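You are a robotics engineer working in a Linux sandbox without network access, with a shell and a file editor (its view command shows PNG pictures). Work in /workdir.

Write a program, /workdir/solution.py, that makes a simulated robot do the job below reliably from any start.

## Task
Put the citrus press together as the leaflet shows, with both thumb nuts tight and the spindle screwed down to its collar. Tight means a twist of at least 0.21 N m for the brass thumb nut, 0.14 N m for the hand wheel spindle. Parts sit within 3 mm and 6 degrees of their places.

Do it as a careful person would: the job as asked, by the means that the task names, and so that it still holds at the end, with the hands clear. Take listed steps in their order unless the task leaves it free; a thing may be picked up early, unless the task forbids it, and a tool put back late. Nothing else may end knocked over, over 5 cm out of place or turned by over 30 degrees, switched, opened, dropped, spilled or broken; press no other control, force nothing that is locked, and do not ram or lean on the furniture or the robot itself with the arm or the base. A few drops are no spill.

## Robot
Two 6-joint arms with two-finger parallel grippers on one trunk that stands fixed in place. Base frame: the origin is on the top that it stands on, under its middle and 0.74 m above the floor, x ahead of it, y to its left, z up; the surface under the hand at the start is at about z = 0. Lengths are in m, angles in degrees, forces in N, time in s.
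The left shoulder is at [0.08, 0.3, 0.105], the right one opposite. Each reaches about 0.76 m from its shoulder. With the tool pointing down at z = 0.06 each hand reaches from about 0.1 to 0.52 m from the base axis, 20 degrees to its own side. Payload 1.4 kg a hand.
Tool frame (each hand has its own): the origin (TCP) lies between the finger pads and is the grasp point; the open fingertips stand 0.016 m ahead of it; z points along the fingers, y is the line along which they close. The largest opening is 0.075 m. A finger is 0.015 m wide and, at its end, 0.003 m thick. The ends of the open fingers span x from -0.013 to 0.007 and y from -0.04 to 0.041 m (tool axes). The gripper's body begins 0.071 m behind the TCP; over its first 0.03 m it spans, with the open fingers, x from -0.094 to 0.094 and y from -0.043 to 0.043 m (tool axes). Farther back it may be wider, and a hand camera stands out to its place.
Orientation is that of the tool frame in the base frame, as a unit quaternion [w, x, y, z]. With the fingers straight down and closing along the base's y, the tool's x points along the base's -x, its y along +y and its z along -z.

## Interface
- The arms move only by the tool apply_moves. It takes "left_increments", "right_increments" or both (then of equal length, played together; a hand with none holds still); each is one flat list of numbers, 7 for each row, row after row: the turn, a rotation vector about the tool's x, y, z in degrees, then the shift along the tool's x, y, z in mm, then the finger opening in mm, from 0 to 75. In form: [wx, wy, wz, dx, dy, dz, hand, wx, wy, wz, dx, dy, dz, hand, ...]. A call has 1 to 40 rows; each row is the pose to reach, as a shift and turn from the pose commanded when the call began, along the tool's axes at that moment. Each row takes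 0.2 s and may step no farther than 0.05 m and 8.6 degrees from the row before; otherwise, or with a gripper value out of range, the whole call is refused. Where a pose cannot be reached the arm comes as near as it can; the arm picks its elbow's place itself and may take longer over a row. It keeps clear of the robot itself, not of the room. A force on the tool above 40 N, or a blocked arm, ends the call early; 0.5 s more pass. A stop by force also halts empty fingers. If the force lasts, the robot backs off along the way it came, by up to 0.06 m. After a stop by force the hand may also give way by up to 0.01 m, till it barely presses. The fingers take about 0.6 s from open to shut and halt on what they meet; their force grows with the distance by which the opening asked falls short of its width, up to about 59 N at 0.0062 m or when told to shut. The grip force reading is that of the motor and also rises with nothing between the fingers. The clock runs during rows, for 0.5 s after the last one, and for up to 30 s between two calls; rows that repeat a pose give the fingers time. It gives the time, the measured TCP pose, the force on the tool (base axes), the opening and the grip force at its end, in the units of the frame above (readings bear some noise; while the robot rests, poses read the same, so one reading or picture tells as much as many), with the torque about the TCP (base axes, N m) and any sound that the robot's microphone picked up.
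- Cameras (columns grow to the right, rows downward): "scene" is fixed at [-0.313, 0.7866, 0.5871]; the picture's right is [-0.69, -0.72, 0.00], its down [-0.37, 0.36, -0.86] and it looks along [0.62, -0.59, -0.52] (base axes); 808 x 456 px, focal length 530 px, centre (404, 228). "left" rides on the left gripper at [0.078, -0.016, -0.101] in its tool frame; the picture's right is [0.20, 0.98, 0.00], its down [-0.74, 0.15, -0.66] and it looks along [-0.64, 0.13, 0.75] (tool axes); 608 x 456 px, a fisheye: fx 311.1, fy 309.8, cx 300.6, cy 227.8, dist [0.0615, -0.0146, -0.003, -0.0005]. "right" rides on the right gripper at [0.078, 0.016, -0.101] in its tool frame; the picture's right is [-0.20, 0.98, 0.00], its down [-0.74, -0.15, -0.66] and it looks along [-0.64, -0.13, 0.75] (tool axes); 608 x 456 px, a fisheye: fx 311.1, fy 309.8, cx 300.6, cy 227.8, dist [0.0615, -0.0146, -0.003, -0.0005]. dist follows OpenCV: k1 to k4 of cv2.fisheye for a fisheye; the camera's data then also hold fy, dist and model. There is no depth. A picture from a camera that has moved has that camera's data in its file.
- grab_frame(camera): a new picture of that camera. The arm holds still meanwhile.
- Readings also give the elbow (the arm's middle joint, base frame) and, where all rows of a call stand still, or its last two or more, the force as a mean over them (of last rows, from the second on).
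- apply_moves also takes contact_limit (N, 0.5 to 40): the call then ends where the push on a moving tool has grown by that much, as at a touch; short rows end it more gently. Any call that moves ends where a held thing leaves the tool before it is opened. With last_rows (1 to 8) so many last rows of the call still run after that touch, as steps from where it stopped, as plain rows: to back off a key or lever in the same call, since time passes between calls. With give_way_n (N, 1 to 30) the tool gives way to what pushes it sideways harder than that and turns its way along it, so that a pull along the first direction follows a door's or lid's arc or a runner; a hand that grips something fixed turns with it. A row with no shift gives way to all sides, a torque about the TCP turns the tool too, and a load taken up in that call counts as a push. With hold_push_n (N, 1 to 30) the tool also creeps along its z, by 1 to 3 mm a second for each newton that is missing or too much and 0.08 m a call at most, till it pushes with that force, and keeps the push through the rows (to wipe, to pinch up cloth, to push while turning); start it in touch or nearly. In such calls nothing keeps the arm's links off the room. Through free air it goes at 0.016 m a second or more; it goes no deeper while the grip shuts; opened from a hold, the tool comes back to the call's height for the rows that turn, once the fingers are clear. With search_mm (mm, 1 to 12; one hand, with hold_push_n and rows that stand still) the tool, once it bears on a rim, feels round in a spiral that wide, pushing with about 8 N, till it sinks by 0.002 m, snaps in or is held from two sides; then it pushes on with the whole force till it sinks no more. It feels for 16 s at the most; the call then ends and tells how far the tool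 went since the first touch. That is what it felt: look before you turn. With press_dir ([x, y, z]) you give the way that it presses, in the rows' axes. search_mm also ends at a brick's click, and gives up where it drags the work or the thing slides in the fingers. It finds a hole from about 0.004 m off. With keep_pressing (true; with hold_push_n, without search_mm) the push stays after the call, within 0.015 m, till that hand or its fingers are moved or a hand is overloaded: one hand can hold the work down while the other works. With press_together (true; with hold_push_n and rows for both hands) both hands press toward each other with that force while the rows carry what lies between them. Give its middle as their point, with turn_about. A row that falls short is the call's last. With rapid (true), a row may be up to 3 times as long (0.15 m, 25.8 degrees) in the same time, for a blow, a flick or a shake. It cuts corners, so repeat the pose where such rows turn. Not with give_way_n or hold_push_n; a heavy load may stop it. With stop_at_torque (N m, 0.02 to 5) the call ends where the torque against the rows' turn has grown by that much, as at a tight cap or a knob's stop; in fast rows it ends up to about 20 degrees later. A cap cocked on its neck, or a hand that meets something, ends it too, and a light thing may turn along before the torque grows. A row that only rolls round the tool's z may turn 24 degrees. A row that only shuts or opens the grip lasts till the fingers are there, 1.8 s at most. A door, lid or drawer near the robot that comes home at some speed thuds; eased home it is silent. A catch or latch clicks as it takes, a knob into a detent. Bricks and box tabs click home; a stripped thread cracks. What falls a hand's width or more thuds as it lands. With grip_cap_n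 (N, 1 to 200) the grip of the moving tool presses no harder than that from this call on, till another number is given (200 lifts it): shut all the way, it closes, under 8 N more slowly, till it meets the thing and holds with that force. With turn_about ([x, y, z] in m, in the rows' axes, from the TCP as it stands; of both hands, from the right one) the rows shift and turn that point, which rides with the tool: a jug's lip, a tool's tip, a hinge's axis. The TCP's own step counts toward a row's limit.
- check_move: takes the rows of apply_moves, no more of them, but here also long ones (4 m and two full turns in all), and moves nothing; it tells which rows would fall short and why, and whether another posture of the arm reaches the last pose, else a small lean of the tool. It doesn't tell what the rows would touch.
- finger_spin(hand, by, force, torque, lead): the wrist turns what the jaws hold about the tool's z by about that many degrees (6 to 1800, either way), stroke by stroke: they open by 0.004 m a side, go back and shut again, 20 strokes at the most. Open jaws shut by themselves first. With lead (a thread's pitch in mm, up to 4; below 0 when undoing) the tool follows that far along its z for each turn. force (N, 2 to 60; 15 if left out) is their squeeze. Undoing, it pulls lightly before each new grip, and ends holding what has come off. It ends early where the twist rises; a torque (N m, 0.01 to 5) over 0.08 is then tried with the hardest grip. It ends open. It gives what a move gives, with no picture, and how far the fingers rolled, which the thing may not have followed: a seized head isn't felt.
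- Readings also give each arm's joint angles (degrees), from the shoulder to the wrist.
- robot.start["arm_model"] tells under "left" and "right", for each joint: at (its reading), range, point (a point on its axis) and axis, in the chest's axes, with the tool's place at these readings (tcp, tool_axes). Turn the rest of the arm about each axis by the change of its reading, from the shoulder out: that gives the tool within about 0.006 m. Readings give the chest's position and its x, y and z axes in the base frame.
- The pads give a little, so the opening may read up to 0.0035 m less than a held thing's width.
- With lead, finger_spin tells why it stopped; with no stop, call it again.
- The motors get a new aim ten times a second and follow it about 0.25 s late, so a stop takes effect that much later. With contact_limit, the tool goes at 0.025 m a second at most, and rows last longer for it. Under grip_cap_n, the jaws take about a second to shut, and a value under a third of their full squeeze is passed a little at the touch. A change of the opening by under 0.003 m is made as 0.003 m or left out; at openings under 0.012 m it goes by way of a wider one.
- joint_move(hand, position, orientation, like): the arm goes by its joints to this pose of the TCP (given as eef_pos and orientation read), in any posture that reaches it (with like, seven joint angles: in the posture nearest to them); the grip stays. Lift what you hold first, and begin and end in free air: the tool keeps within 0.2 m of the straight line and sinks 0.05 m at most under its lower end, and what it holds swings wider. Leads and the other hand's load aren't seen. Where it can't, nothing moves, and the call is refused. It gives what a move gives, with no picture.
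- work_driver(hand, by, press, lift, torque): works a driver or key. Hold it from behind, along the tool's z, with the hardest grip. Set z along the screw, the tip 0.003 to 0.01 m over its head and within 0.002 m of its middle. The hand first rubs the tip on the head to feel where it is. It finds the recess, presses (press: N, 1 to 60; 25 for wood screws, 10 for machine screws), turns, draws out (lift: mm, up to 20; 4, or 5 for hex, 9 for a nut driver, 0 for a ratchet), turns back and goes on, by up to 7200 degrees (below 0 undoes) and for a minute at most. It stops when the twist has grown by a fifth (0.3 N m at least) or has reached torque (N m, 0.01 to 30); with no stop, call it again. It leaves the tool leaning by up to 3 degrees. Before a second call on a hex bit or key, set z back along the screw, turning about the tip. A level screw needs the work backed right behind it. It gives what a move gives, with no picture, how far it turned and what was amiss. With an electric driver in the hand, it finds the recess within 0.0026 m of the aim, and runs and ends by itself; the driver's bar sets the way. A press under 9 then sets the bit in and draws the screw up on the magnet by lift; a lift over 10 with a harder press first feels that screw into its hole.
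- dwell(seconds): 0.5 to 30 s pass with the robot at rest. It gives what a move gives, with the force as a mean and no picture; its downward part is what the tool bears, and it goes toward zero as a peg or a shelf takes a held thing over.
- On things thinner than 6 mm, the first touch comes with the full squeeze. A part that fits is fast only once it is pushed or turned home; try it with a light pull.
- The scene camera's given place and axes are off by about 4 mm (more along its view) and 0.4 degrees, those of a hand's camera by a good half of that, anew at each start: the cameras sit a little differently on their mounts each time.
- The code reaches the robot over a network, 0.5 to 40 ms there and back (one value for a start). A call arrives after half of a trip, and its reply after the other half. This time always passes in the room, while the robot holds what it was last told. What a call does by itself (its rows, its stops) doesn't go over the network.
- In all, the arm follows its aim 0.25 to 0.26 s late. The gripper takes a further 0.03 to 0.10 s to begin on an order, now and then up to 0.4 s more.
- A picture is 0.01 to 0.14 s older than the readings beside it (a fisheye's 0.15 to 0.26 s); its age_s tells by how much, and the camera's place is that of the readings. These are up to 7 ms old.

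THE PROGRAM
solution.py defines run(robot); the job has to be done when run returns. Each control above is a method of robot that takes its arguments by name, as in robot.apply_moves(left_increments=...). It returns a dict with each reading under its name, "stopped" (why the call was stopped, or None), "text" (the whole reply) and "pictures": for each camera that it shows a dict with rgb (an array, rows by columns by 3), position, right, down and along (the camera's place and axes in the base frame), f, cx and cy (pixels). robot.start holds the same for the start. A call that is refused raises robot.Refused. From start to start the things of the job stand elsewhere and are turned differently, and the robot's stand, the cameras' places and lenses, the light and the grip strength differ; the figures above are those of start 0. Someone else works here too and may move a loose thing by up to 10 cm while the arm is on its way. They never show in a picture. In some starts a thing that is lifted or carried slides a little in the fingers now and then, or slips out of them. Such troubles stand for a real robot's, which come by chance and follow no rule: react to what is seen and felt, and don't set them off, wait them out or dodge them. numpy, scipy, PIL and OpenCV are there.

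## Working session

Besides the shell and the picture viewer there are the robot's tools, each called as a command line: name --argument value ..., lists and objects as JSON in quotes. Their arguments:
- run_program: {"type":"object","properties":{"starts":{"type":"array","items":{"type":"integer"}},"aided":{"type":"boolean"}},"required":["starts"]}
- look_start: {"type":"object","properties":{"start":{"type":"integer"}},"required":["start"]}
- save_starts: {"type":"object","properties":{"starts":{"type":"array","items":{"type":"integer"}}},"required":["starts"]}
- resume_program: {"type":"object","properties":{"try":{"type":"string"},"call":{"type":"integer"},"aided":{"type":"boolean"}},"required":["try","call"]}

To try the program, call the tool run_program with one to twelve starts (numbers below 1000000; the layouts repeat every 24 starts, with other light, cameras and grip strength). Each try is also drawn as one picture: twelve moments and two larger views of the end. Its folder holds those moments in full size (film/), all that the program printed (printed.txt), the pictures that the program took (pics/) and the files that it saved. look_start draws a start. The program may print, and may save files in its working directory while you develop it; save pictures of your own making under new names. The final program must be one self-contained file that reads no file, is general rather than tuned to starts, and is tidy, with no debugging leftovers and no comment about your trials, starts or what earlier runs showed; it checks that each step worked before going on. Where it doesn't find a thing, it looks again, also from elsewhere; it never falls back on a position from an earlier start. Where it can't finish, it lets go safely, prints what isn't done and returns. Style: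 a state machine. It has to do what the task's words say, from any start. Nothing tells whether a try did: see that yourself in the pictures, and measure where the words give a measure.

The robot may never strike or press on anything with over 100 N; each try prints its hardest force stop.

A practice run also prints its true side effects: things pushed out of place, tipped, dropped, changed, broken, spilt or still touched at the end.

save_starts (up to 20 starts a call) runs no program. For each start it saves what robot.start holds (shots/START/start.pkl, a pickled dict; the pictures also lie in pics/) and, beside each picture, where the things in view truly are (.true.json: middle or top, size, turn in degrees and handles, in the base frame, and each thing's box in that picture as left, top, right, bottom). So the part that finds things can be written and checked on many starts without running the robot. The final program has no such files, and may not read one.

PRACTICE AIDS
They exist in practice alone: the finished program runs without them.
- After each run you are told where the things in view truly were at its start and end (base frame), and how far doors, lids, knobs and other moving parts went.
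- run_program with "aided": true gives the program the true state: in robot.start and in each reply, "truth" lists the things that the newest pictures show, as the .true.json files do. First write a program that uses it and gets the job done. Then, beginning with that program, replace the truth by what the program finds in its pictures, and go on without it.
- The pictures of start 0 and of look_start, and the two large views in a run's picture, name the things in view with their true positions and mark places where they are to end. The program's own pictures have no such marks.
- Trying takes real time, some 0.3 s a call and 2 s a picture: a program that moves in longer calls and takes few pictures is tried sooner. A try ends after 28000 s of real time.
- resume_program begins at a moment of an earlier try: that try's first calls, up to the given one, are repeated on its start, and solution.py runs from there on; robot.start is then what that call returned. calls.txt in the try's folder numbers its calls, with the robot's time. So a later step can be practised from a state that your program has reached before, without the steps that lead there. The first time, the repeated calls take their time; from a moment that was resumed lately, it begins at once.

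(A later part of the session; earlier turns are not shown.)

```bash
cd /workdir; cat src/50_scene.py
```

```text
# ---------------------------------------------------------------------------------------------
# The scene: where everything is, and how well that is known
# ---------------------------------------------------------------------------------------------
@dataclass(eq=False)
class Thing:
    """A part. Its pose is relative to its holder: the table (None), an arm's tool or another thing."""
    kind: Kind
    slot: slice
    pose: np.ndarray = None
    holder: object = None
    fitted: bool = False  # it has its place in the press
    tight: bool = False  # it has been tightened on its thread
    astray: bool = False  # it may lie any way up, or be hard to get at
    misfits: int = 0  # how often it was found not to sit on its seat
    agreement: float = 0.0  # how well its outline met the picture when it was last found

    @property
    def name(self):
        return self.kind.name

    @property
    def rests(self):
        return [*self.kind.rests, *self.kind.tumbles * self.astray]

    @property
    def holds(self):
        return [*self.kind.holds, *self.kind.rescues * self.astray]

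    def lies(self, middle):
        """Each way in which it may lie with its middle about there: the pose and its spread."""
        for rest in self.rests:
            leaning = abs(rest[Z, Z]) < 0.99
            for pose in turn(Z, np.arange(0, 360 if leaning else 1, 30)) @ rest:
                offset = middle - carry(pose, [self.kind.shape.middle])[0]
                yield shift(*offset[:2]) @ pose, [2, 2, 12, 8, 8, 1] if leaning else [0.02, 0.02, 0.02, 8, 8, 0.1]

    def world(self):
        if self.holder is None:
            return self.pose
        return (self.holder.tool() if isinstance(self.holder, Arm) else self.holder.world()) @ self.pose


@dataclass
class Sighting:
    """What one picture says on the twist of a thing against the camera."""
    twist: np.ndarray
    information: np.ndarray
    pull: np.ndarray
    agreement: float
    count: int


FEW_POINTS = 14
SILL = 90.0  # a sill or the like may stand out of the wall by nearly this much


class Scene:
    def __init__(self, start):
        size = len(CALIBRATION)
        self.arms = [Arm('left', start, 0), Arm('right', start, size)]
        kinds = (BASE, LEAFLET, BOARD, YOKE, SIEVE, CONE, NUT, NUT, SLEEVE, SLEEVE, SPINDLE, CRADLE, FUNNEL, CUP, DOME)
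        self.things = [Thing(kind, slice(2 * size + 6 * i, 2 * size + 6 * i + 6)) for i, kind in enumerate(kinds)]
        self.base = self.things[0]
        self.covariance = np.diag(np.r_[CALIBRATION_SPREAD, CALIBRATION_SPREAD, np.zeros(6 * len(kinds))] ** 2)
        self.last_read = {arm: arm.read for arm in self.arms}
        chest = 1000 * np.array(start['chest position'])
        foot = Shape(Lathe([(0, 0), (58, 0), (58, 8), (48, 8), (48, 150), (0, 150)]), box((-37, 37), (-101, 101), (0, 12)))
        mast = Shape(Lathe([(0, 0), (56, 0), (56, 110), (0, 110)]),
                     Block([(x + lean, y, z) for x in (-35, 35) for y in (-35, 35) for lean, z in ((0, 100), (-160, 700))]))
        self.fixtures = [(foot, arm.foot) for arm in self.arms] + [(mast, shift(*chest[:2]))]
        # Until the wall is found, it may stand anywhere beyond the room that the arms take up at the start.
        normals = turn(Z, np.arange(0, 360, 15))[:, :3, X]
        taken = [(normals @ centres[0].T + radii).max(1) for centres, radii in (arm.balls(arm.q, OPEN) for arm in self.arms)]
        taken += [normals @ arm.foot[:3, 3] + 255 for arm in self.arms]
        self.walls, self.wall_found = np.c_[normals, np.max(taken, 0) + SILL], False

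    def other(self, arm):
        return self.arms[arm is self.arms[0]]

    def all(self, kind):
        return [thing for thing in self.things if thing.kind is kind]

    def known(self):
        return [thing for thing in self.things if thing.pose is not None]

    def tall_things(self):
        return [thing for thing in self.known() if thing.kind is LEAFLET]

    # --- the filter ---

    def arm_slopes(self, arm, read, lag, camera=False):
        """How the tool or the camera moves (as a twist in the base frame) with the filter's state."""
        links = link_poses(arm.root, read + arm.joint_error(read, lag))
        slopes = np.zeros((6, len(self.covariance)))
        slopes[:, arm.slot] = np.hstack([joint_twists(links) * term for term in arm.error_terms(read, lag)]
                                        + [adjoint(arm.root @ shift(z=-105)), adjoint(links[-1] @ arm.mount) * camera])
        return slopes

    def slopes(self, thing):
        """The same for a thing, or for whatever may hold one."""
        if thing is None:
            return np.zeros((6, len(self.covariance)))
        if isinstance(thing, Arm):
            return self.arm_slopes(thing, thing.read, thing.aim - thing.read)
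        slopes = self.slopes(thing.holder)
        slopes[:, thing.slot] = adjoint(thing.world())
        return slopes

    def moved(self, arm, read):
        """The passing errors of an arm's joints are forgotten as the joints move."""
        change = np.abs(read - self.last_read[arm])
        self.last_read[arm] = read
        kept = np.exp(-change / 12 - 0.15 * np.tanh(change / 0.3))
        cells = np.arange(arm.slot.start, arm.slot.stop)[PASSING]
        arm.calibration[PASSING] *= kept
        self.covariance[cells] *= kept[:, None]
        self.covariance[:, cells] *= kept
        self.covariance[cells, cells] += (1 - kept ** 2) * CALIBRATION_SPREAD[PASSING] ** 2

    def put(self, thing, world, holder, spread, frame=None):
        """Take a thing to be at a pose from now on, forgetting what was known before."""
        thing.holder, thing.pose = holder, shift()
        thing.pose = inverse(thing.world()) @ world
        self.covariance[thing.slot] = self.covariance[:, thing.slot] = 0
        self.loosen(thing, spread, frame)

    def loosen(self, thing, spread, frame=None):
        """Allow for a twist of that spread, in the given frame or else upright at the thing's middle."""
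        world = thing.world()
        if frame is None:
            frame = shift(*carry(world, [thing.kind.shape.middle * [1, 1, 0.3]])[0])
        root = adjoint(inverse(world) @ frame) * spread
        self.covariance[thing.slot, thing.slot] += root @ root.T

    def doubt(self, thing, point, against):
        """Covariance (3 x 3, base frame) of a point of a thing against another thing or a tool."""
        lever = adjoint(shift(*-carry(thing.world(), [point])[0]))[3:]
        slopes = lever @ (self.slopes(thing) - self.slopes(against))
        return slopes @ self.covariance @ slopes.T

    def relative_slopes(self, view, thing):
        return adjoint(inverse(thing.world())) @ (self.slopes(thing) - self.arm_slopes(view.arm, view.read, view.lag, True))

    def absorb(self, slopes, information, pull):
        """The Kalman update for a measurement in information form."""
        shared = self.covariance @ slopes.T
        gain = shared @ np.linalg.inv(np.eye(len(pull)) + information @ slopes @ shared)
        change = gain @ pull
        self.covariance -= gain @ information @ shared.T
        self.covariance = (self.covariance + self.covariance.T) / 2
        for arm in self.arms:
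            arm.calibration += change[arm.slot]
        for thing in self.known():
            thing.pose = thing.pose @ twisted(change[thing.slot])

    # --- fitting outlines ---

    def hidden(self, view, points, things):
        eye, hidden = view.camera()[:3, 3], view.screened(points)
        for shape, pose in self.fixtures + [(thing.kind.shape, thing.world()) for thing in things]:
            hidden |= shape.hides(carry(inverse(pose), [eye])[0], carry(inverse(pose), points))
        return hidden

    def visible_edges(self, view, thing, world):
        """The edge points (in its own axes) that a thing at that pose would show in the view."""
        shape, relative = thing.kind.shape, inverse(view.camera()) @ world
        middle = carry(relative, [shape.middle])[0]
        if angle_between(middle, np.eye(3)[Z]) > 60 + np.degrees(shape.size / length(middle)) or length(middle) > 800:
            return np.zeros((2, 0, 3))
        eye = inverse(relative)[:3, 3]
        points, directions = shape.edges(eye, np.clip(length(middle) / 75, max(1.5, shape.size / 45), 12))
        shown = view.lens.covers(view.lens.pixels(carry(relative, points)))
        shown &= length(np.cross(unit(points - eye), directions)) > 0.25
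        shown[shown] = ~shape.hides(eye, points[shown])
        others = [other for other in self.known() if other is not thing]
        shown[shown] = ~self.hidden(view, carry(world, points[shown]), others)
        return points[shown], directions[shown]

    def sight(self, view, thing):
        """Fit a thing's outline to a picture, within what is known of its pose. None if too little shows."""
        world = thing.world()
        relative = inverse(view.camera()) @ world
        points, directions = self.visible_edges(view, thing, world)
        if len(points) < FEW_POINTS:
            return None
        slopes = self.relative_slopes(view, thing)
        prior = slopes @ self.covariance @ slopes.T + 1e-6 * np.eye(6)
        outline, twist = Outline(view, relative, points, directions), np.zeros(6)
        doubt = outline.doubt(prior)
        if doubt > 1.5:
            twist = outline.search(prior)
        for spreads in ((2.5, 2, 1.5), (1.5, 1.2, 1), (1, 0.8, 0.7, 0.7))[0 if doubt > 8 else 1 if doubt > 1.5 else 2:]:
            if twist.any():
                points, directions = self.visible_edges(view, thing, world @ twisted(twist))
                if len(points) < FEW_POINTS:
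                    return None
                outline = Outline(view, relative @ twisted(twist), points, directions)
            outline.find_edges(round(2 * spreads[0]) + 2)
            start = twist
            for spread in spreads:
                information, pull = outline.match(twist - start, spread)
                pull = pull + information @ start
                twist = np.linalg.solve(information + np.linalg.inv(prior), pull)
        # The edges of one picture err together: by a shift, by their scale and by a slight turn.
        eye, middle = inverse(relative)[:3, 3], points.mean(0)
        pixel = length(middle - eye) / view.lens.focal[0]
        share = pixel / np.sqrt((length(points - middle) ** 2).mean())
        facing = Rotation.align_vectors([middle - eye], [[0, 0, 1]])[0].as_matrix()
        common = adjoint(pose_of(facing, middle)) * [15 * share, 15 * share, 6 * share, 0.15 * pixel, 0.15 * pixel,
                                                     0.25 * share * length(middle - eye)]
        weaken = np.linalg.inv(np.eye(6) + information @ common @ common.T)
        return Sighting(twist, weaken @ information, weaken @ pull, outline.agreement.mean(), len(points))

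    def measure(self, view, things=None):
        """Update the scene from a picture. Returns the sighting of each thing that should show in it."""
        self.moved(view.arm, view.read)
        sightings = {}
        for thing in self.known() if things is None else things:
            sighting = self.sight(view, thing)
            if sighting:
                sightings[thing] = sighting
                if sighting.agreement > thing.kind.agreement and thing.kind is not LEAFLET:
                    self.absorb(self.relative_slopes(view, thing), sighting.information, sighting.pull)
        self.moved(view.arm, view.arm.read)
        return sightings

    def refit(self, view, thing, spreads, frame=None, least=None):
        """Measure a thing that may have shifted by a little, or else by up to about one of the growing spreads.

        Returns whether it was found, or None if too little of it shows.
        """
        before, fits, least = self.state(), [], least or thing.kind.agreement
        first, *wider = np.asarray(spreads, float)
        for spread, penalty in [(0.1 * first, 0), (0.4 * first, 0.015), (first, 0.035)] + [(each, 0.07) for each in wider]:
            self.loosen(thing, spread, frame)
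            sighting = self.measure(view, [thing]).get(thing)
            if sighting:
                fits.append((sighting.agreement - penalty, sighting.agreement, self.state()))
            self.restore(before)
            if not sighting or sighting.agreement > max(0.5, thing.agreement - 0.04):
                break
        if not fits:
            return None
        merit, agreement, state = max(fits, key=lambda fit: fit[0])
        if merit < least:
            return False
        self.restore(state)
        thing.agreement = agreement
        return True

    # --- finding things ---

    def state(self):
        return (self.covariance.copy(), dict(self.last_read), [arm.calibration.copy() for arm in self.arms],
                [(thing.pose, thing.holder) for thing in self.things])

    def restore(self, state):
        covariance, last_read, calibrations, poses = state
        self.covariance, self.last_read = covariance.copy(), dict(last_read)
        for arm, calibration in zip(self.arms, calibrations):
            arm.calibration = calibration.copy()
        for thing, (pose, holder) in zip(self.things, poses):
            thing.pose, thing.holder = pose, holder

    def best_views(self, views, thing, count):
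        """The views that show the most of a thing from the nearest."""
        world, worth = thing.world(), []
        for view in views:
            points, _ = self.visible_edges(view, thing, world)
            worth.append(len(points) / length(view.camera()[:3, 3] - world[:3, 3]) * (len(points) >= FEW_POINTS))
        return [views[i] for i in np.argsort(worth)[::-1][:count] if worth[i]]

    def try_out(self, thing, guesses, views, holder=None):
        """Fit a thing to several views from each guess (merit, pose, spread). Keep the best, if it is good."""
        before, best, best_score = self.state(), None, thing.kind.agreement
        for merit, pose, spread in guesses:
            self.put(thing, pose, holder, spread)
            chosen = self.best_views(views, thing, 4)
            scores = [sighting.agreement for view in chosen[:2] for sighting in self.measure(view, [thing]).values()]
            if max(scores, default=0) > 0.7 * best_score:
                scores = [sighting.agreement for view in chosen[::-1] for sighting in self.measure(view, [thing]).values()]
            score = np.sum(scores) / (len(scores) + 0.3) + 0.5 * (merit - 0.2)
            if score > best_score:
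                best, best_score = self.state(), score
            self.restore(before)
        if best:
            self.restore(best)
            thing.agreement = best_score
        return best is not None

    def free(self, xy, ignore=()):
        """Whether the middle of a further thing could be at these places on the table."""
        points = np.c_[xy, np.full(len(xy), 10)]
        taken = (points @ self.walls[:, :3].T > self.walls[:, 3] - 25).any(1) & self.wall_found
        taken |= np.min([length(points - arm.foot[:3, 3]) for arm in self.arms], 0) > 800
        for shape, pose in self.fixtures + [(thing.kind.shape, thing.world()) for thing in self.known() if thing not in ignore]:
            inside = carry(inverse(pose), points)
            taken |= ((inside > shape.low - [10, 10, 0]) & (inside < shape.high + 10)).all(1) & (shape.gap(inside) < 35)
        return ~taken

    def detect(self, thing, overhead):
        """Look for a thing on the table where nothing else is. Returns whether it was found."""
        thing.pose, thing.holder, guesses = None, None, []
        for rest in thing.rests:
            spread = [0.02, 0.02, 3 if thing.kind.period else 0.02, 3, 3, 0.1] if rest[Z, Z] > 0.99 else [0.7, 0.7, 4, 3, 3, 0.4]
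            guesses += [(merit, pose, spread) for merit, pose in overhead.candidates(thing.kind, rest, self.free)]
        guesses.sort(key=lambda guess: -guess[0])
        guesses = [guess for guess in guesses[:4] if guess[0] > 0.6 * guesses[0][0]]
        return self.try_out(thing, guesses, overhead.views)

    def detect_base(self, views):
        """Find the base in a single picture, as the arms' pictures do not agree before it has calibrated them."""
        guesses = [(*guess, view) for view in views
                   for guess in Overhead(self, [view]).candidates(BASE, shift(), self.free, 1)]
        before = self.state()
        for _, pose, view in sorted(guesses, key=lambda guess: -guess[0])[:3]:
            self.put(self.base, pose, None, [0.02, 0.02, 20, 100, 100, 0.1])
            ray = unit(carry(inverse(pose), [view.camera()[:3, 3]])[0])
            information = np.diag([0, 0, 1, 1, 1, 1]) / 25 - np.outer(np.r_[0, 0, 0, ray], np.r_[0, 0, 0, ray]) / 25
            self.absorb(self.relative_slopes(view, self.base), information, np.zeros(6))
            sighting = self.measure(view).get(self.base)
            if sighting and sighting.agreement > BASE.agreement + 0.1:
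                self.calibrate([other for other in views if other is not view])
                return True
            self.restore(before)
        return False

    def wall_behind(self, leaflet, overhead):
        """The plane of the wall: it stands behind the leaflet, and along the table's edges."""
        wall = overhead.straightest(leaflet.pose) @ shift(y=LEAFLET.shape.high[Y] + 10)
        return np.array([[*wall[:3, Y], wall[:3, Y] @ wall[:3, 3]]])

    def detect_wall(self, views):
        """Look for the leaflet and the wall. They count as found once further pictures show them where they were."""
        leaflet, = self.all(LEAFLET)
        before, leaflet.pose = leaflet.pose, None
        overhead = Overhead(self, views)
        if self.detect(leaflet, overhead):
            wall = self.wall_behind(leaflet, overhead)
            if min(wall[0, 3] - wall[0, :3] @ pose[:3, 3] for pose in [self.base.pose] + [arm.foot for arm in self.arms]) < 100:
                leaflet.pose = None
            elif before is not None and (np.abs(twist_of(inverse(before) @ leaflet.pose)) < [1, 1, 10, 40, 40, 5]).all():
                self.walls, self.wall_found = wall, True
        return self.wall_found

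    def calibrate(self, views):
        """Measure the base in the views, in each turn taking the one that leaves the least room for a mistake."""
        edges = {view: self.visible_edges(view, self.base, self.base.world()) for view in views}
        views = [view for view in views if len(edges[view][0]) > 5 * FEW_POINTS]

        def risk(view):
            slopes = self.relative_slopes(view, self.base)
            outline = Outline(view, inverse(view.camera()) @ self.base.world(), *edges[view])
            return (outline.doubt(slopes @ self.covariance @ slopes.T) + 2) / len(outline.pixels)

        while views:
            view = min(views, key=risk)
            views.remove(view)
            self.measure(view, [self.base])
```

```bash
cd /workdir; cat dev/pics.py; cat dev/dome025.py | head -60; head -c 1500 runs/027_start141/calls.txt; cat runs/027_start141/pics/009_left.json; ls dev; ls shots
```

```text
"""views rebuilt from the pictures of a final (unlogged) run"""
exec(open('/workdir/dev/off.py').read())
import json,os,re
def pic_views(run,sc):
    arms={a.name:a for a in sc.arms};V=[]
    for a in sc.arms: a.read=a.aim=a.aside.copy()
    for f in sorted(glob.glob(f'/workdir/runs/{run}/pics/*.json')):
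        n,c=os.path.basename(f)[:-5].split('_')
        if c=='scene' or int(n)==0: continue
        p=json.load(open(f));a=arms[c];o=sc.other(a);o.read=o.aim=o.aside.copy()
        a.read=a.aim=joint_angles(a.drawn_root,camera_pose(p)@inverse(a.drawn_mount))
        v=View(a,o,cv2.imread(f[:-5]+'.png')[:,:,::-1].copy());v.call=int(n);V.append(v)
    return V
exec(open('/workdir/dev/pics.py').read())
R={125:((486,36,-34),275,284,(-4,1),(-2,1)),129:((350,85,-133),246,254,(-2,-3),(-1,-2)),120:((307,29,-95),259,264,(-1,-3),(-1,-1))}
ims=[]
for s,(b,hov,chk,d,f) in R.items():
    sc=Scene(start_of(s));V=pic_views(f'025_start{s}',sc)
    B=shift(b[0],b[1])@turn(Z,b[2]);sc.put(sc.base,B,None,[.02,.02,.3,.3,.3,.1])
    sc.calibrate([v for v in V if v.call<60]); 
    for v in V:
        if 60<=v.call<hov: sc.measure(v,[sc.base])
    for st in STEPS[:4]: sc.put(sc.all(st.kind)[0],B@st.seat,sc.base,[.3,.3,.1,1,1,.2] if st.kind is not CRADLE else [.1,.1,.2,.3,.3,.2])
    dome=sc.all(DOME)[0];print(s,'true dome',d,'funnel',f)
    for v in V:
        if not hov<=v.call<chk+140: continue
        v.opening=20 if v.call==hov else 40
        dome.pose=None
        o=sc.measure(v)
        st=sc.state();sc.put(dome,sc.base.world()@STEPS[5].seat,sc.base,[.5,.5,0,3,3,.5 if v.call>hov else 3])
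        r=sc.measure(v,[dome]).get(dome)
        if r and r.count>40:
            sd=np.sqrt(np.diag(sc.doubt(dome,(0,0,29),sc.base)))
            print(' ',v.call,v.arm.name[0],'agree %.2f n %d'%(r.agreement,r.count),(carry(dome.world(),[(0,0,29)])[0]-sc.base.world()[:3,3]),'sd',sd,'| fun',(sc.all(FUNNEL)[0].world()-sc.base.world())[:2,3],{t.name[:4]:round(float(x.agreement),2) for t,x in o.items()})
        if v.call in(hov,chk):
            k=3;u=v.lens.pixels(carry(inverse(v.camera())@dome.world(),[(0,0,10)]))[0];im=overlay(sc,v,k,flip=False);x,y=(u*k).astype(int);x=np.clip(x,330,im.shape[1]-330);y=np.clip(y,250,im.shape[0]-250)
            ims.append(cv2.putText(cv2.rotate(im[y-250:y+250,x-330:x+330],cv2.ROTATE_180).copy(),f'{s} {v.call}',(5,20),0,.6,(0,255,255),2))
        sc.restore(st)
grid(ims,2)
1 2.2 s apply_moves
2 4.3 s apply_moves
3 6.5 s apply_moves
4 8.6 s apply_moves
5 12.6 s apply_moves
6 16.5 s apply_moves
7 16.5 s grab_frame
8 18.6 s apply_moves
9 18.6 s grab_frame
10 21.3 s apply_moves
11 21.3 s grab_frame
12 24.0 s apply_moves
13 24.0 s grab_frame
14 27.3 s apply_moves
15 30.9 s apply_moves
16 30.9 s grab_frame
17 34.6 s apply_moves
18 34.6 s grab_frame
19 41.1 s apply_moves
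20 41.2 s grab_frame
21 48.2 s apply_moves
22 48.2 s grab_frame
23 54.6 s apply_moves
24 54.6 s grab_frame
25 61.4 s apply_moves
26 61.4 s grab_frame
27 67.0 s apply_moves
28 69.8 s apply_moves
29 69.8 s grab_frame
30 71.8 s apply_moves
31 71.8 s grab_frame
32 77.6 s apply_moves
33 81.4 s apply_moves
34 81.4 s grab_frame
35 84.5 s apply_moves
36 84.5 s grab_frame
37 88.0 s apply_moves
38 88.0 s grab_frame
39 95.5 s apply_moves
40 103.1 s apply_moves
41 103.1 s grab_frame
42 106.9 s apply_moves
43 106.9 s grab_frame
44 109.9 s apply_moves
45 110.0 s grab_frame
46 114.9 s apply_moves
47 115.0 s grab_frame
48 121.7 s apply_moves
49 121.7 s grab_frame
50 124.6 s apply_moves
51 124.6 s grab_frame
52 129.6 s apply_moves
53 133.3 s apply_moves
54 133.3 s grab_frame
55 135.8 s apply_moves
56 135.8 s grab_frame
57 138.9 s apply_moves
58 138.9 s grab_frame
59 156.7 s apply_moves
60 156.8 s grab_frame
61 158.3 s apply_moves
62 162.2 s apply_moves
63 162.2 s grab_frame
64 163.6 s apply_moves
65 164.9 s apply_moves
66 168.2 s apply_moves
67 168.2 s grab_frame
68 173.5 s apply_moves
69 176.0 s appl{"position": [0.2931, 0.0757, 0.441], "right": [-0.8668, 0.1568, -0.4733], "down": [0.1045, 0.9853, 0.1353], "along": [0.4876, 0.0678, -0.8705], "f": 311.1, "cx": 300.6, "cy": 227.8, "fy": 309.8, "dist": [0.0615, -0.0146, -0.003, -0.0005], "model": "fisheye", "age_s": 0.19}agr.py
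ba.py
boarddet.py
calls.py
camfit.py
cams.pkl
cent.py
cent2.py
conv.py
conv2.py
cuts.py
cuts2.py
det.py
dims.pkl
dims.py
dims2.py
dome025.py
domecheck.py
domeeval.py
domeopen.py
domerel.py
domes.py
domeset.py
dometab.py
dometab2.py
domeviews.py
drift.py
drift2.py
ed.py
ed_tmp.py
em2.py
em3.py
em4.py
em5.py
errmodel.py
fake.py
fake2.py
fallen.py
feas.py
fit0.py
g1.py
hooks.py
hz.py
jl.py
jq.py
kin.py
lag.py
lay.py
layouts.pkl
lays.py
lib0.py
looseeval.py
mask_left.png
mask_right.png
mcmove.py
mctumble.py
mklay.py
moved.py
off.py
pics.py
plan0.py
probe.py
probe2.py
probe3.py
probe4.py
probe5.py
prof.py
see.py
show.py
slips.py
sp0.py
spd.py
spd2.py
st.py
survey_opt.py
t1.py
t2.py
t3.py
t4.py
t5.py
t6.py
t7.py
t8.py
t_drop.py
t_res.py
trace.py
trk.py
vis0.py
x1.py
x2.py
x3.py
xs.py
0
1
10
11
12
120
125
129
13
14
15
16
17
18
19
2
20
21
22
23
3
4
5
6
7
8
9
```

```bash
cd /workdir; cat src/40_vision.py; sed -n 1,60p src/70_rig.py
```

```text
# ---------------------------------------------------------------------------------------------
# Pictures
# ---------------------------------------------------------------------------------------------
# Each colour as a range of brightness, redness and blueness (logarithms, against the table's).
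COLOURS = {
    'green': ((-1.4, 0.3), (-1.2, -0.13), (-0.32, 0.08)),
    'yellow': ((-0.5, 0.9), (0.06, 0.32), (-4, -0.55)),
    'brass': ((-1.0, 0.9), (0.1, 0.38), (-4, -0.4)),
    'orange': ((-1.0, 0.9), (0.36, 1.5), (-4, -0.18)),
    'beech': ((-0.6, 1.0), (0.1, 0.34), (-0.45, -0.09)),
    'black': ((-4, -0.33), (-0.1, 0.22), (-0.22, 0.15)),
    'steel': ((-1.2, 1.5), (-0.1, 0.14), (-0.14, 0.2)),
}


def sample(image, pixels):
    pixels = pixels.astype(np.float32)
    return cv2.remap(image, pixels[..., 0], pixels[..., 1], cv2.INTER_LINEAR)


class View:
    """A hand camera's picture, with the state of both arms; or, without one, a view that is being planned."""

    def __init__(self, arm, other, rgb=None, q=None):
        self.arm, self.lens, self.opening, self.rgb = arm, arm.lens, arm.opening, rgb
        self.read, self.lag = (arm.read, arm.aim - arm.read) if q is None else (arm.reading_for(q), 0.0)
        self.other_hand = hand_shapes(other.tool(), other.opening)
        centres, radii = other.balls(other.q, other.opening)
        own_centres, _ = arm.balls(arm.q if q is None else q, arm.opening)
        bulk, links = slice(2 * len(FINGER_BALLS), None), slice(-sum(map(len, LINK_BALLS.values())), None)
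        self.arm_balls = np.vstack([centres[0, bulk], own_centres[0, links]]), np.r_[radii[bulk], radii[links]]

    def camera(self):
        return self.arm.tool(self.read + self.arm.joint_error(self.read, self.lag)) @ self.arm.mount

    def screened(self, points):
        """Whether the robot itself is in the way of points given in the base frame."""
        camera = self.camera()
        eye, hidden = camera[:3, 3], behind_balls(camera[:3, 3], points, *self.arm_balls)
        for shape, pose in hand_shapes(camera @ inverse(self.arm.mount), self.opening) + self.other_hand:
            hidden |= shape.hides(carry(inverse(pose), [eye])[0], carry(inverse(pose), points))
        return hidden

    @lru_cache(5)
    def slopes(self):
        """The colour gradients along the columns and the rows, and the square of their noise."""
        image = cv2.GaussianBlur(np.sqrt(self.rgb.astype(np.float32) * 255), (0, 0), 0.8)
        across, down = cv2.Sobel(image, -1, 1, 0) / 8, cv2.Sobel(image, -1, 0, 1) / 8
        return across, down, 3 * np.median((across[::4, ::4] ** 2 + down[::4, ::4] ** 2).sum(-1)) + 2

    @lru_cache(12)
    def grain(self, blur):
        """For each pixel the cosine and sine of twice the edge normal's angle, scaled by its clarity."""
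        if blur:
            return cv2.GaussianBlur(self.grain(0), (0, 0), blur)
        across, down, noise = self.slopes()
        uu, vv, uv = (np.einsum('ijk,ijk->ij', a, b) for a, b in ((across, across), (down, down), (across, down)))
        return np.dstack([uu - vv, 2 * uv]) / (uu + vv + 3 * np.float32(noise))[..., None]

    def colours(self, table):
        """For each pixel a bit for each of the COLOURS that it has, given some pixels of the table."""
        red, green, blue = cv2.split(np.log(cv2.GaussianBlur(self.rgb.astype(np.float32), (0, 0), 1) + 4))
        tones = np.dstack([green, red - green, blue - green])
        tones -= np.median(tones[table[:, 1].astype(int), table[:, 0].astype(int)], 0)
        return sum(cv2.inRange(tones, *np.array(ranges).T) & 1 << bit for bit, ranges in enumerate(COLOURS.values()))


def behind_balls(eye, points, centres, radii):
    ray, centres = points - eye, centres - eye
    nearest = np.clip(unit(ray) @ centres.T, 0, length(ray)[:, None])
    return (length(centres) ** 2 - 2 * nearest * (unit(ray) @ centres.T) + nearest ** 2 < radii ** 2).any(1)


def sight_worth(lens, camera, points):
    """How much a camera, or each of an array, can tell of points on the table: the nearer and steeper the more."""
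    ray = camera[..., None, :3, 3] - points
    steepness = unit(ray)[..., Z]
    shown = lens.covers(lens.pixels(carry(inverse(camera), points))) & (steepness > 0.55)
    return shown * (steepness * 300 / np.maximum(length(ray), 300)) ** 2


class Outline:
    """Edge points of a thing in a picture, and how they move with a twist of the thing."""

    def __init__(self, view, relative, points, directions):
        self.view = view
        self.pixels = view.lens.pixels(carry(relative, points))
        moves = np.stack([view.lens.pixels(carry(relative, points + 0.01 * axis)) - self.pixels for axis in np.eye(3)], -1) * 100
        self.slopes = np.concatenate([np.radians(np.cross(points[:, None], moves)), moves], -1)
        tangents = unit(np.einsum('nij,nj->ni', moves, directions))
        self.normals = np.c_[-tangents[:, 1], tangents[:, 0]]
        self.normal_slopes = np.einsum('ni,nij->nj', self.normals, self.slopes)

    def doubt(self, covariance):
        """By how many pixels the points may be off, given the covariance of the twist."""
        return np.sqrt(np.einsum('nij,jk,nik->n', self.slopes, covariance, self.slopes).mean())

    def search(self, covariance):
        """The likely twist that best lays the outline on the picture's edges, by an annealed random search."""
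        some = RANDOM.permutation(len(self.pixels))[:150]
        root = np.linalg.cholesky(covariance + 1e-9 * np.eye(6))
        _, sizes, axes = np.linalg.svd(self.normal_slopes[some] @ root / np.sqrt(len(some)), full_matrices=False)
        root = root @ axes.T  # its columns move the outline by `sizes` pixels
        moves, (nx, ny) = self.slopes[some] @ root, self.normals[some].T
        doubled = np.c_[nx * nx - ny * ny, 2 * nx * ny]
        reach, scale, best = 1.3 * sizes[0], 1.3, np.zeros((1, 6))
        count = int(np.clip(150 * sizes[0], 300, 2000))
        while reach > 0.4:
            trials = np.vstack([best, best[RANDOM.integers(len(best), size=count)] + scale * RANDOM.normal(size=(count, 6))])
            blur = 3 if reach > 5 else 1.5 if reach > 2 else 0.5
            grain = sample(self.view.grain(blur), self.pixels[some] + np.moveaxis(moves @ trials.T, 2, 0))
            score = (grain * doubled).sum(2).mean(1) - 0.002 * (trials ** 2).sum(1)
            best = trials[np.argsort(-score)[:count // 40]]
            reach *= 0.65
            scale = np.minimum(reach / (sizes + 1e-9), 0.9)
        return root @ best[0]

    def find_edges(self, reach):
        """Look along each normal for edges that run the right way: their offsets and their clarity."""
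        across, down, noise = self.view.slopes()
        offsets = np.arange(-reach, reach + 0.1, 0.5)
        pixels = self.pixels[:, None] + offsets[:, None] * self.normals[:, None]
        across, down = sample(across, pixels), sample(down, pixels)
        nx, ny = self.normals.T[:, :, None, None]
        normal, askew = length(across * nx + down * ny), length(down * nx - across * ny)[:, 1:-1]
        before, here, after = normal[:, :-2], normal[:, 1:-1], normal[:, 2:]
        peak = (here > before) & (here >= after)
        self.offsets = offsets[1:-1] + peak * 0.25 * (before - after) / np.minimum(before - 2 * here + after, -1e-6)
        self.clarity = peak * here ** 2 / (here ** 2 + 3 * askew ** 2 + 2 * noise)

    def match(self, twist, spread):
        """Match the points softly to the edges near them: the information on the twist and its pull."""
        likelihood = self.clarity * np.exp(-0.5 * ((self.offsets - (self.normal_slopes @ twist)[:, None]) / spread) ** 2)
        total = likelihood.sum(1)
        weight = total / (total + 0.15) * np.minimum(self.clarity.max(1) + 0.1, 1) / max(spread, 0.7) ** 2
        offset = (likelihood * self.offsets).sum(1) / (total + 1e-12)
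        self.agreement = likelihood.max(1)
        return self.normal_slopes.T * weight @ self.normal_slopes, self.normal_slopes.T @ (weight * offset)


class Overhead:
    """The evidence of several views, laid on a grid over the table at a number of heights."""

    CELL, COARSE, LEVEL, LEVELS = 3.0, 4, 6.0, 11

    def __init__(self, scene, views, low=(-220, -760), high=(900, 780)):
        self.low = np.array(low, float)
        columns, rows = np.ceil((np.array(high) - low) / self.CELL / self.COARSE).astype(int)
        self.size = (columns * self.COARSE, rows * self.COARSE)
        xy = np.stack(np.meshgrid(np.arange(columns), np.arange(rows)), -1)
        xy = self.low + self.CELL * (xy * self.COARSE + (self.COARSE - 1) / 2)
        self.views, self.layers = [], []
        self.grain = np.zeros((self.LEVELS, *self.size[::-1]), np.complex64)
        self.weight = np.full(self.size[::-1], 1e-3, np.float32)
        for view in views:
            camera = view.camera()
            points = np.stack([np.dstack([xy, np.full((rows, columns), z * self.LEVEL)]) for z in range(self.LEVELS)])
            pixels = view.lens.pixels(carry(inverse(camera), points)).astype(np.float32)
            worth = sight_worth(view.lens, camera, points[2])
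            shown = view.lens.covers(pixels[0]) & view.lens.covers(pixels[-1]) & (worth > 0)
            shown[shown] = ~scene.hidden(view, points[2][shown], scene.tall_things()) & ~view.screened(points[-2][shown])
            if not shown.any():
                continue
            weight = self.fine(shown * worth)
            place = pixels[2, ..., 0] + 1j * pixels[2, ..., 1]
            spin = np.exp(2j * np.angle(np.gradient(place, axis=1) + 1j * np.gradient(place, axis=0)))
            spin = weight * (self.fine(spin.real) + 1j * self.fine(spin.imag))
            for level in range(self.LEVELS):
                self.grain[level] += spin * sample(view.grain(1.5), self.fine(pixels[level])).view(np.complex64)[..., 0].conj()
            self.weight += weight
            self.views.append(view)
            self.layers.append((view.colours(pixels[0][shown]), pixels, weight.astype(np.float16)))
        self.grain /= self.weight + 0.05

    def fine(self, coarse):
        return cv2.resize(coarse.astype(np.float32), self.size)

    def colour(self, name, height):
        level = int(np.clip(round(height / self.LEVEL), 0, self.LEVELS - 1))
        bit = list(COLOURS).index(name)
        share = sum(weight * sample(np.float32(colours >> bit & 1), self.fine(pixels[level]))
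                    for colours, pixels, weight in self.layers)
        return share / (self.weight + 0.05)

    def straightest(self, frame):
        """Turn a frame by up to 16 degrees, so that its x axis runs along the long edges before and behind it."""
        rows, columns = np.nonzero(np.abs(self.grain[0]) > 0.05)
        xy, grain = self.low + self.CELL * np.c_[columns, rows] - frame[:2, 3], self.grain[0, rows, columns]
        frames, scores = frame @ turn(Z, np.arange(-16, 16.1, 0.5)), []
        for trial in frames:
            along_it = -(grain * np.exp(-2j * np.radians(heading(trial[:3, X])))).real
            lines, edges = np.histogram(xy @ trial[:2, Y], np.arange(-900, 300, 4), weights=along_it)
            lines = np.convolve(lines, [1, 2, 1], 'same')
            scores.append(lines[edges[1:] < -300].max() + lines[edges[1:] > 100].max())
        return frames[np.argmax(scores)]

    def candidates(self, kind, rest, free, count=4):
        """Poses at which the kind may lie in that way, with their scores, the best first."""
        patch = carry(rest, [kind.patch])[0]
        rest = shift(-patch[0], -patch[1]) @ rest
        points, directions = kind.shape.outline(carry(inverse(rest), [(0, 0, 1000)])[0], max(3, kind.shape.size / 12))
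        points, directions = carry(rest, points), directions @ rest[:3, :3].T
        keep = np.flatnonzero((points[:, 2] < self.LEVELS * self.LEVEL - 3) & (np.abs(directions[:, 2]) < 0.9))
        keep = RANDOM.permutation(keep)[:140]
        levels = np.round(points[keep, 2] / self.LEVEL).astype(int).clip(0)
        places, normals = points[keep, :2] @ [1, 1j], -np.exp(-2j * np.radians(heading(directions[keep])))
        share = cv2.blur(self.colour(kind.colour, patch[2]), (7, 7))
        if kind.colour == 'steel':  # the table is as grey as steel, but has no edges
            share = (cv2.blur(share, (13, 13)) - 0.35) * (cv2.blur(np.abs(self.grain[3]), (25, 25)) > 0.025)
        rows, columns = np.nonzero(share > 0.2)
        xy = self.low + self.CELL * np.c_[columns, rows]
        keep = free(xy)
        rows, columns, xy = rows[keep], columns[keep], xy[keep]
        period = kind.period if rest[2, 2] ** 2 > 0.99 else 360
        yaws = np.arange(0, max(period, 1), np.clip(350 / kind.shape.size, 2, 8))
        scores = np.zeros((len(yaws), len(xy)), np.float32)
        margin = int(np.abs(places).max() / self.CELL) + 2
        grain = np.pad(self.grain, ((0, 0), (margin, margin), (margin, margin)))
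        cells = (rows + margin) * grain.shape[2] + columns + margin
        for score, spin in zip(scores, np.exp(1j * np.radians(yaws))):
            moved = np.round(places * spin / self.CELL)
            for offset, normal in zip((levels * grain.shape[1] + moved.imag) * grain.shape[2] + moved.real, normals / spin ** 2):
                score += (grain.take(cells + int(offset)) * np.complex64(normal)).real
        best = scores.max(0) / len(places) * np.minimum(share[rows, columns] / 0.5, 1)
        found = []
        while len(found) < count and len(xy) and best.max() > 0.05:
            cell = best.argmax()
            found.append((best[cell], shift(*xy[cell]) @ turn(Z, yaws[scores[:, cell].argmax()]) @ rest))
            best[length(xy - xy[cell]) < max(15, kind.shape.size / 4)] = 0
        return found


# ---------------------------------------------------------------------------------------------
# Moving and looking
# ---------------------------------------------------------------------------------------------
MAX_ROWS = 40


def row_lengths(tools):
    """The steps between tool poses, as shares of the longest row that is used."""
    steps = twist_of(inverse(tools[:-1]) @ tools[1:])
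    return np.maximum(length(steps[:, :3]) / 7.5, length(steps[:, 3:]) / 42)


def easing(count):
    """Shares of a way for about so many rows, with a gentle end."""
    shares = np.arange(1, count + 1) / count
    return np.r_[shares[:-1], 1 - 0.4 / count, 1 - 0.12 / count, 1] if count > 1 else shares


class Rig:
    def __init__(self, robot, scene, planner):
        self.robot, self.scene, self.planner = robot, scene, planner

    def play(self, arm, aims, grip=None, **options):
        """Send rows of joint aims (as the robot reckons them), with one opening for all or one for each.

        Returns why they were cut short, if they were.
        """
        grips = np.broadcast_to(arm.grip if grip is None else np.clip(grip, 0, OPEN), len(aims))
        aims = np.vstack([arm.aim, aims])
        pieces = np.ceil(row_lengths(arm.drawn_tool(aims)) / 1.11).clip(1).astype(int)
        aims = np.vstack([np.linspace(a, b, count + 1)[1:] for a, b, count in zip(aims, aims[1:], pieces)])
        grips, arm.grip = np.repeat(grips, pieces), float(grips[-1])
        for first in range(0, len(aims), MAX_ROWS):
            batch = aims[first:first + MAX_ROWS]
            rows = twist_of(inverse(arm.drawn_tool(arm.aim)) @ arm.drawn_tool(batch))
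            rows = np.c_[rows, grips[first:first + MAX_ROWS]]
            try:
                reply = self.robot.apply_moves(**{arm.name + '_increments': rows.round(4).ravel().tolist()}, **options)
            except self.robot.Refused as refusal:
                raise Setback(f'the move was refused ({refusal})') from None
            for each in self.scene.arms:
                each.take(reply)
            self.scene.moved(arm, arm.read)
            short = next((f'{key}: {reply[key]}' for key in reply if 'out of reach' in key), None)
            if reply['stopped']:  # a stop sets both arms' aims to their readings
                for each in self.scene.arms:
                    each.aim = each.read.copy()
                return reply['stopped']
            if short:  # the aim stays at the last row that could be reached
                passed = np.vstack([arm.aim, batch])
                misses = np.abs(passed - arm.read).max(1)
                arm.aim = arm.read.copy() if misses.min() > 1.3 else passed[misses.argmin()]
                return short
            arm.aim = batch[-1]
        return None

    def must_play(self, arm, aims, grip=None, **options):
        cut = self.play(arm, aims, grip, **options)
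        if cut:
            raise Setback(f'the {arm.name} arm was stopped ({cut})')
```

save_starts --starts '[141]'

```text
shots/141: start.pkl, pics/000_scene.true.json, pics/000_right.true.json, pics/000_left.true.json
```

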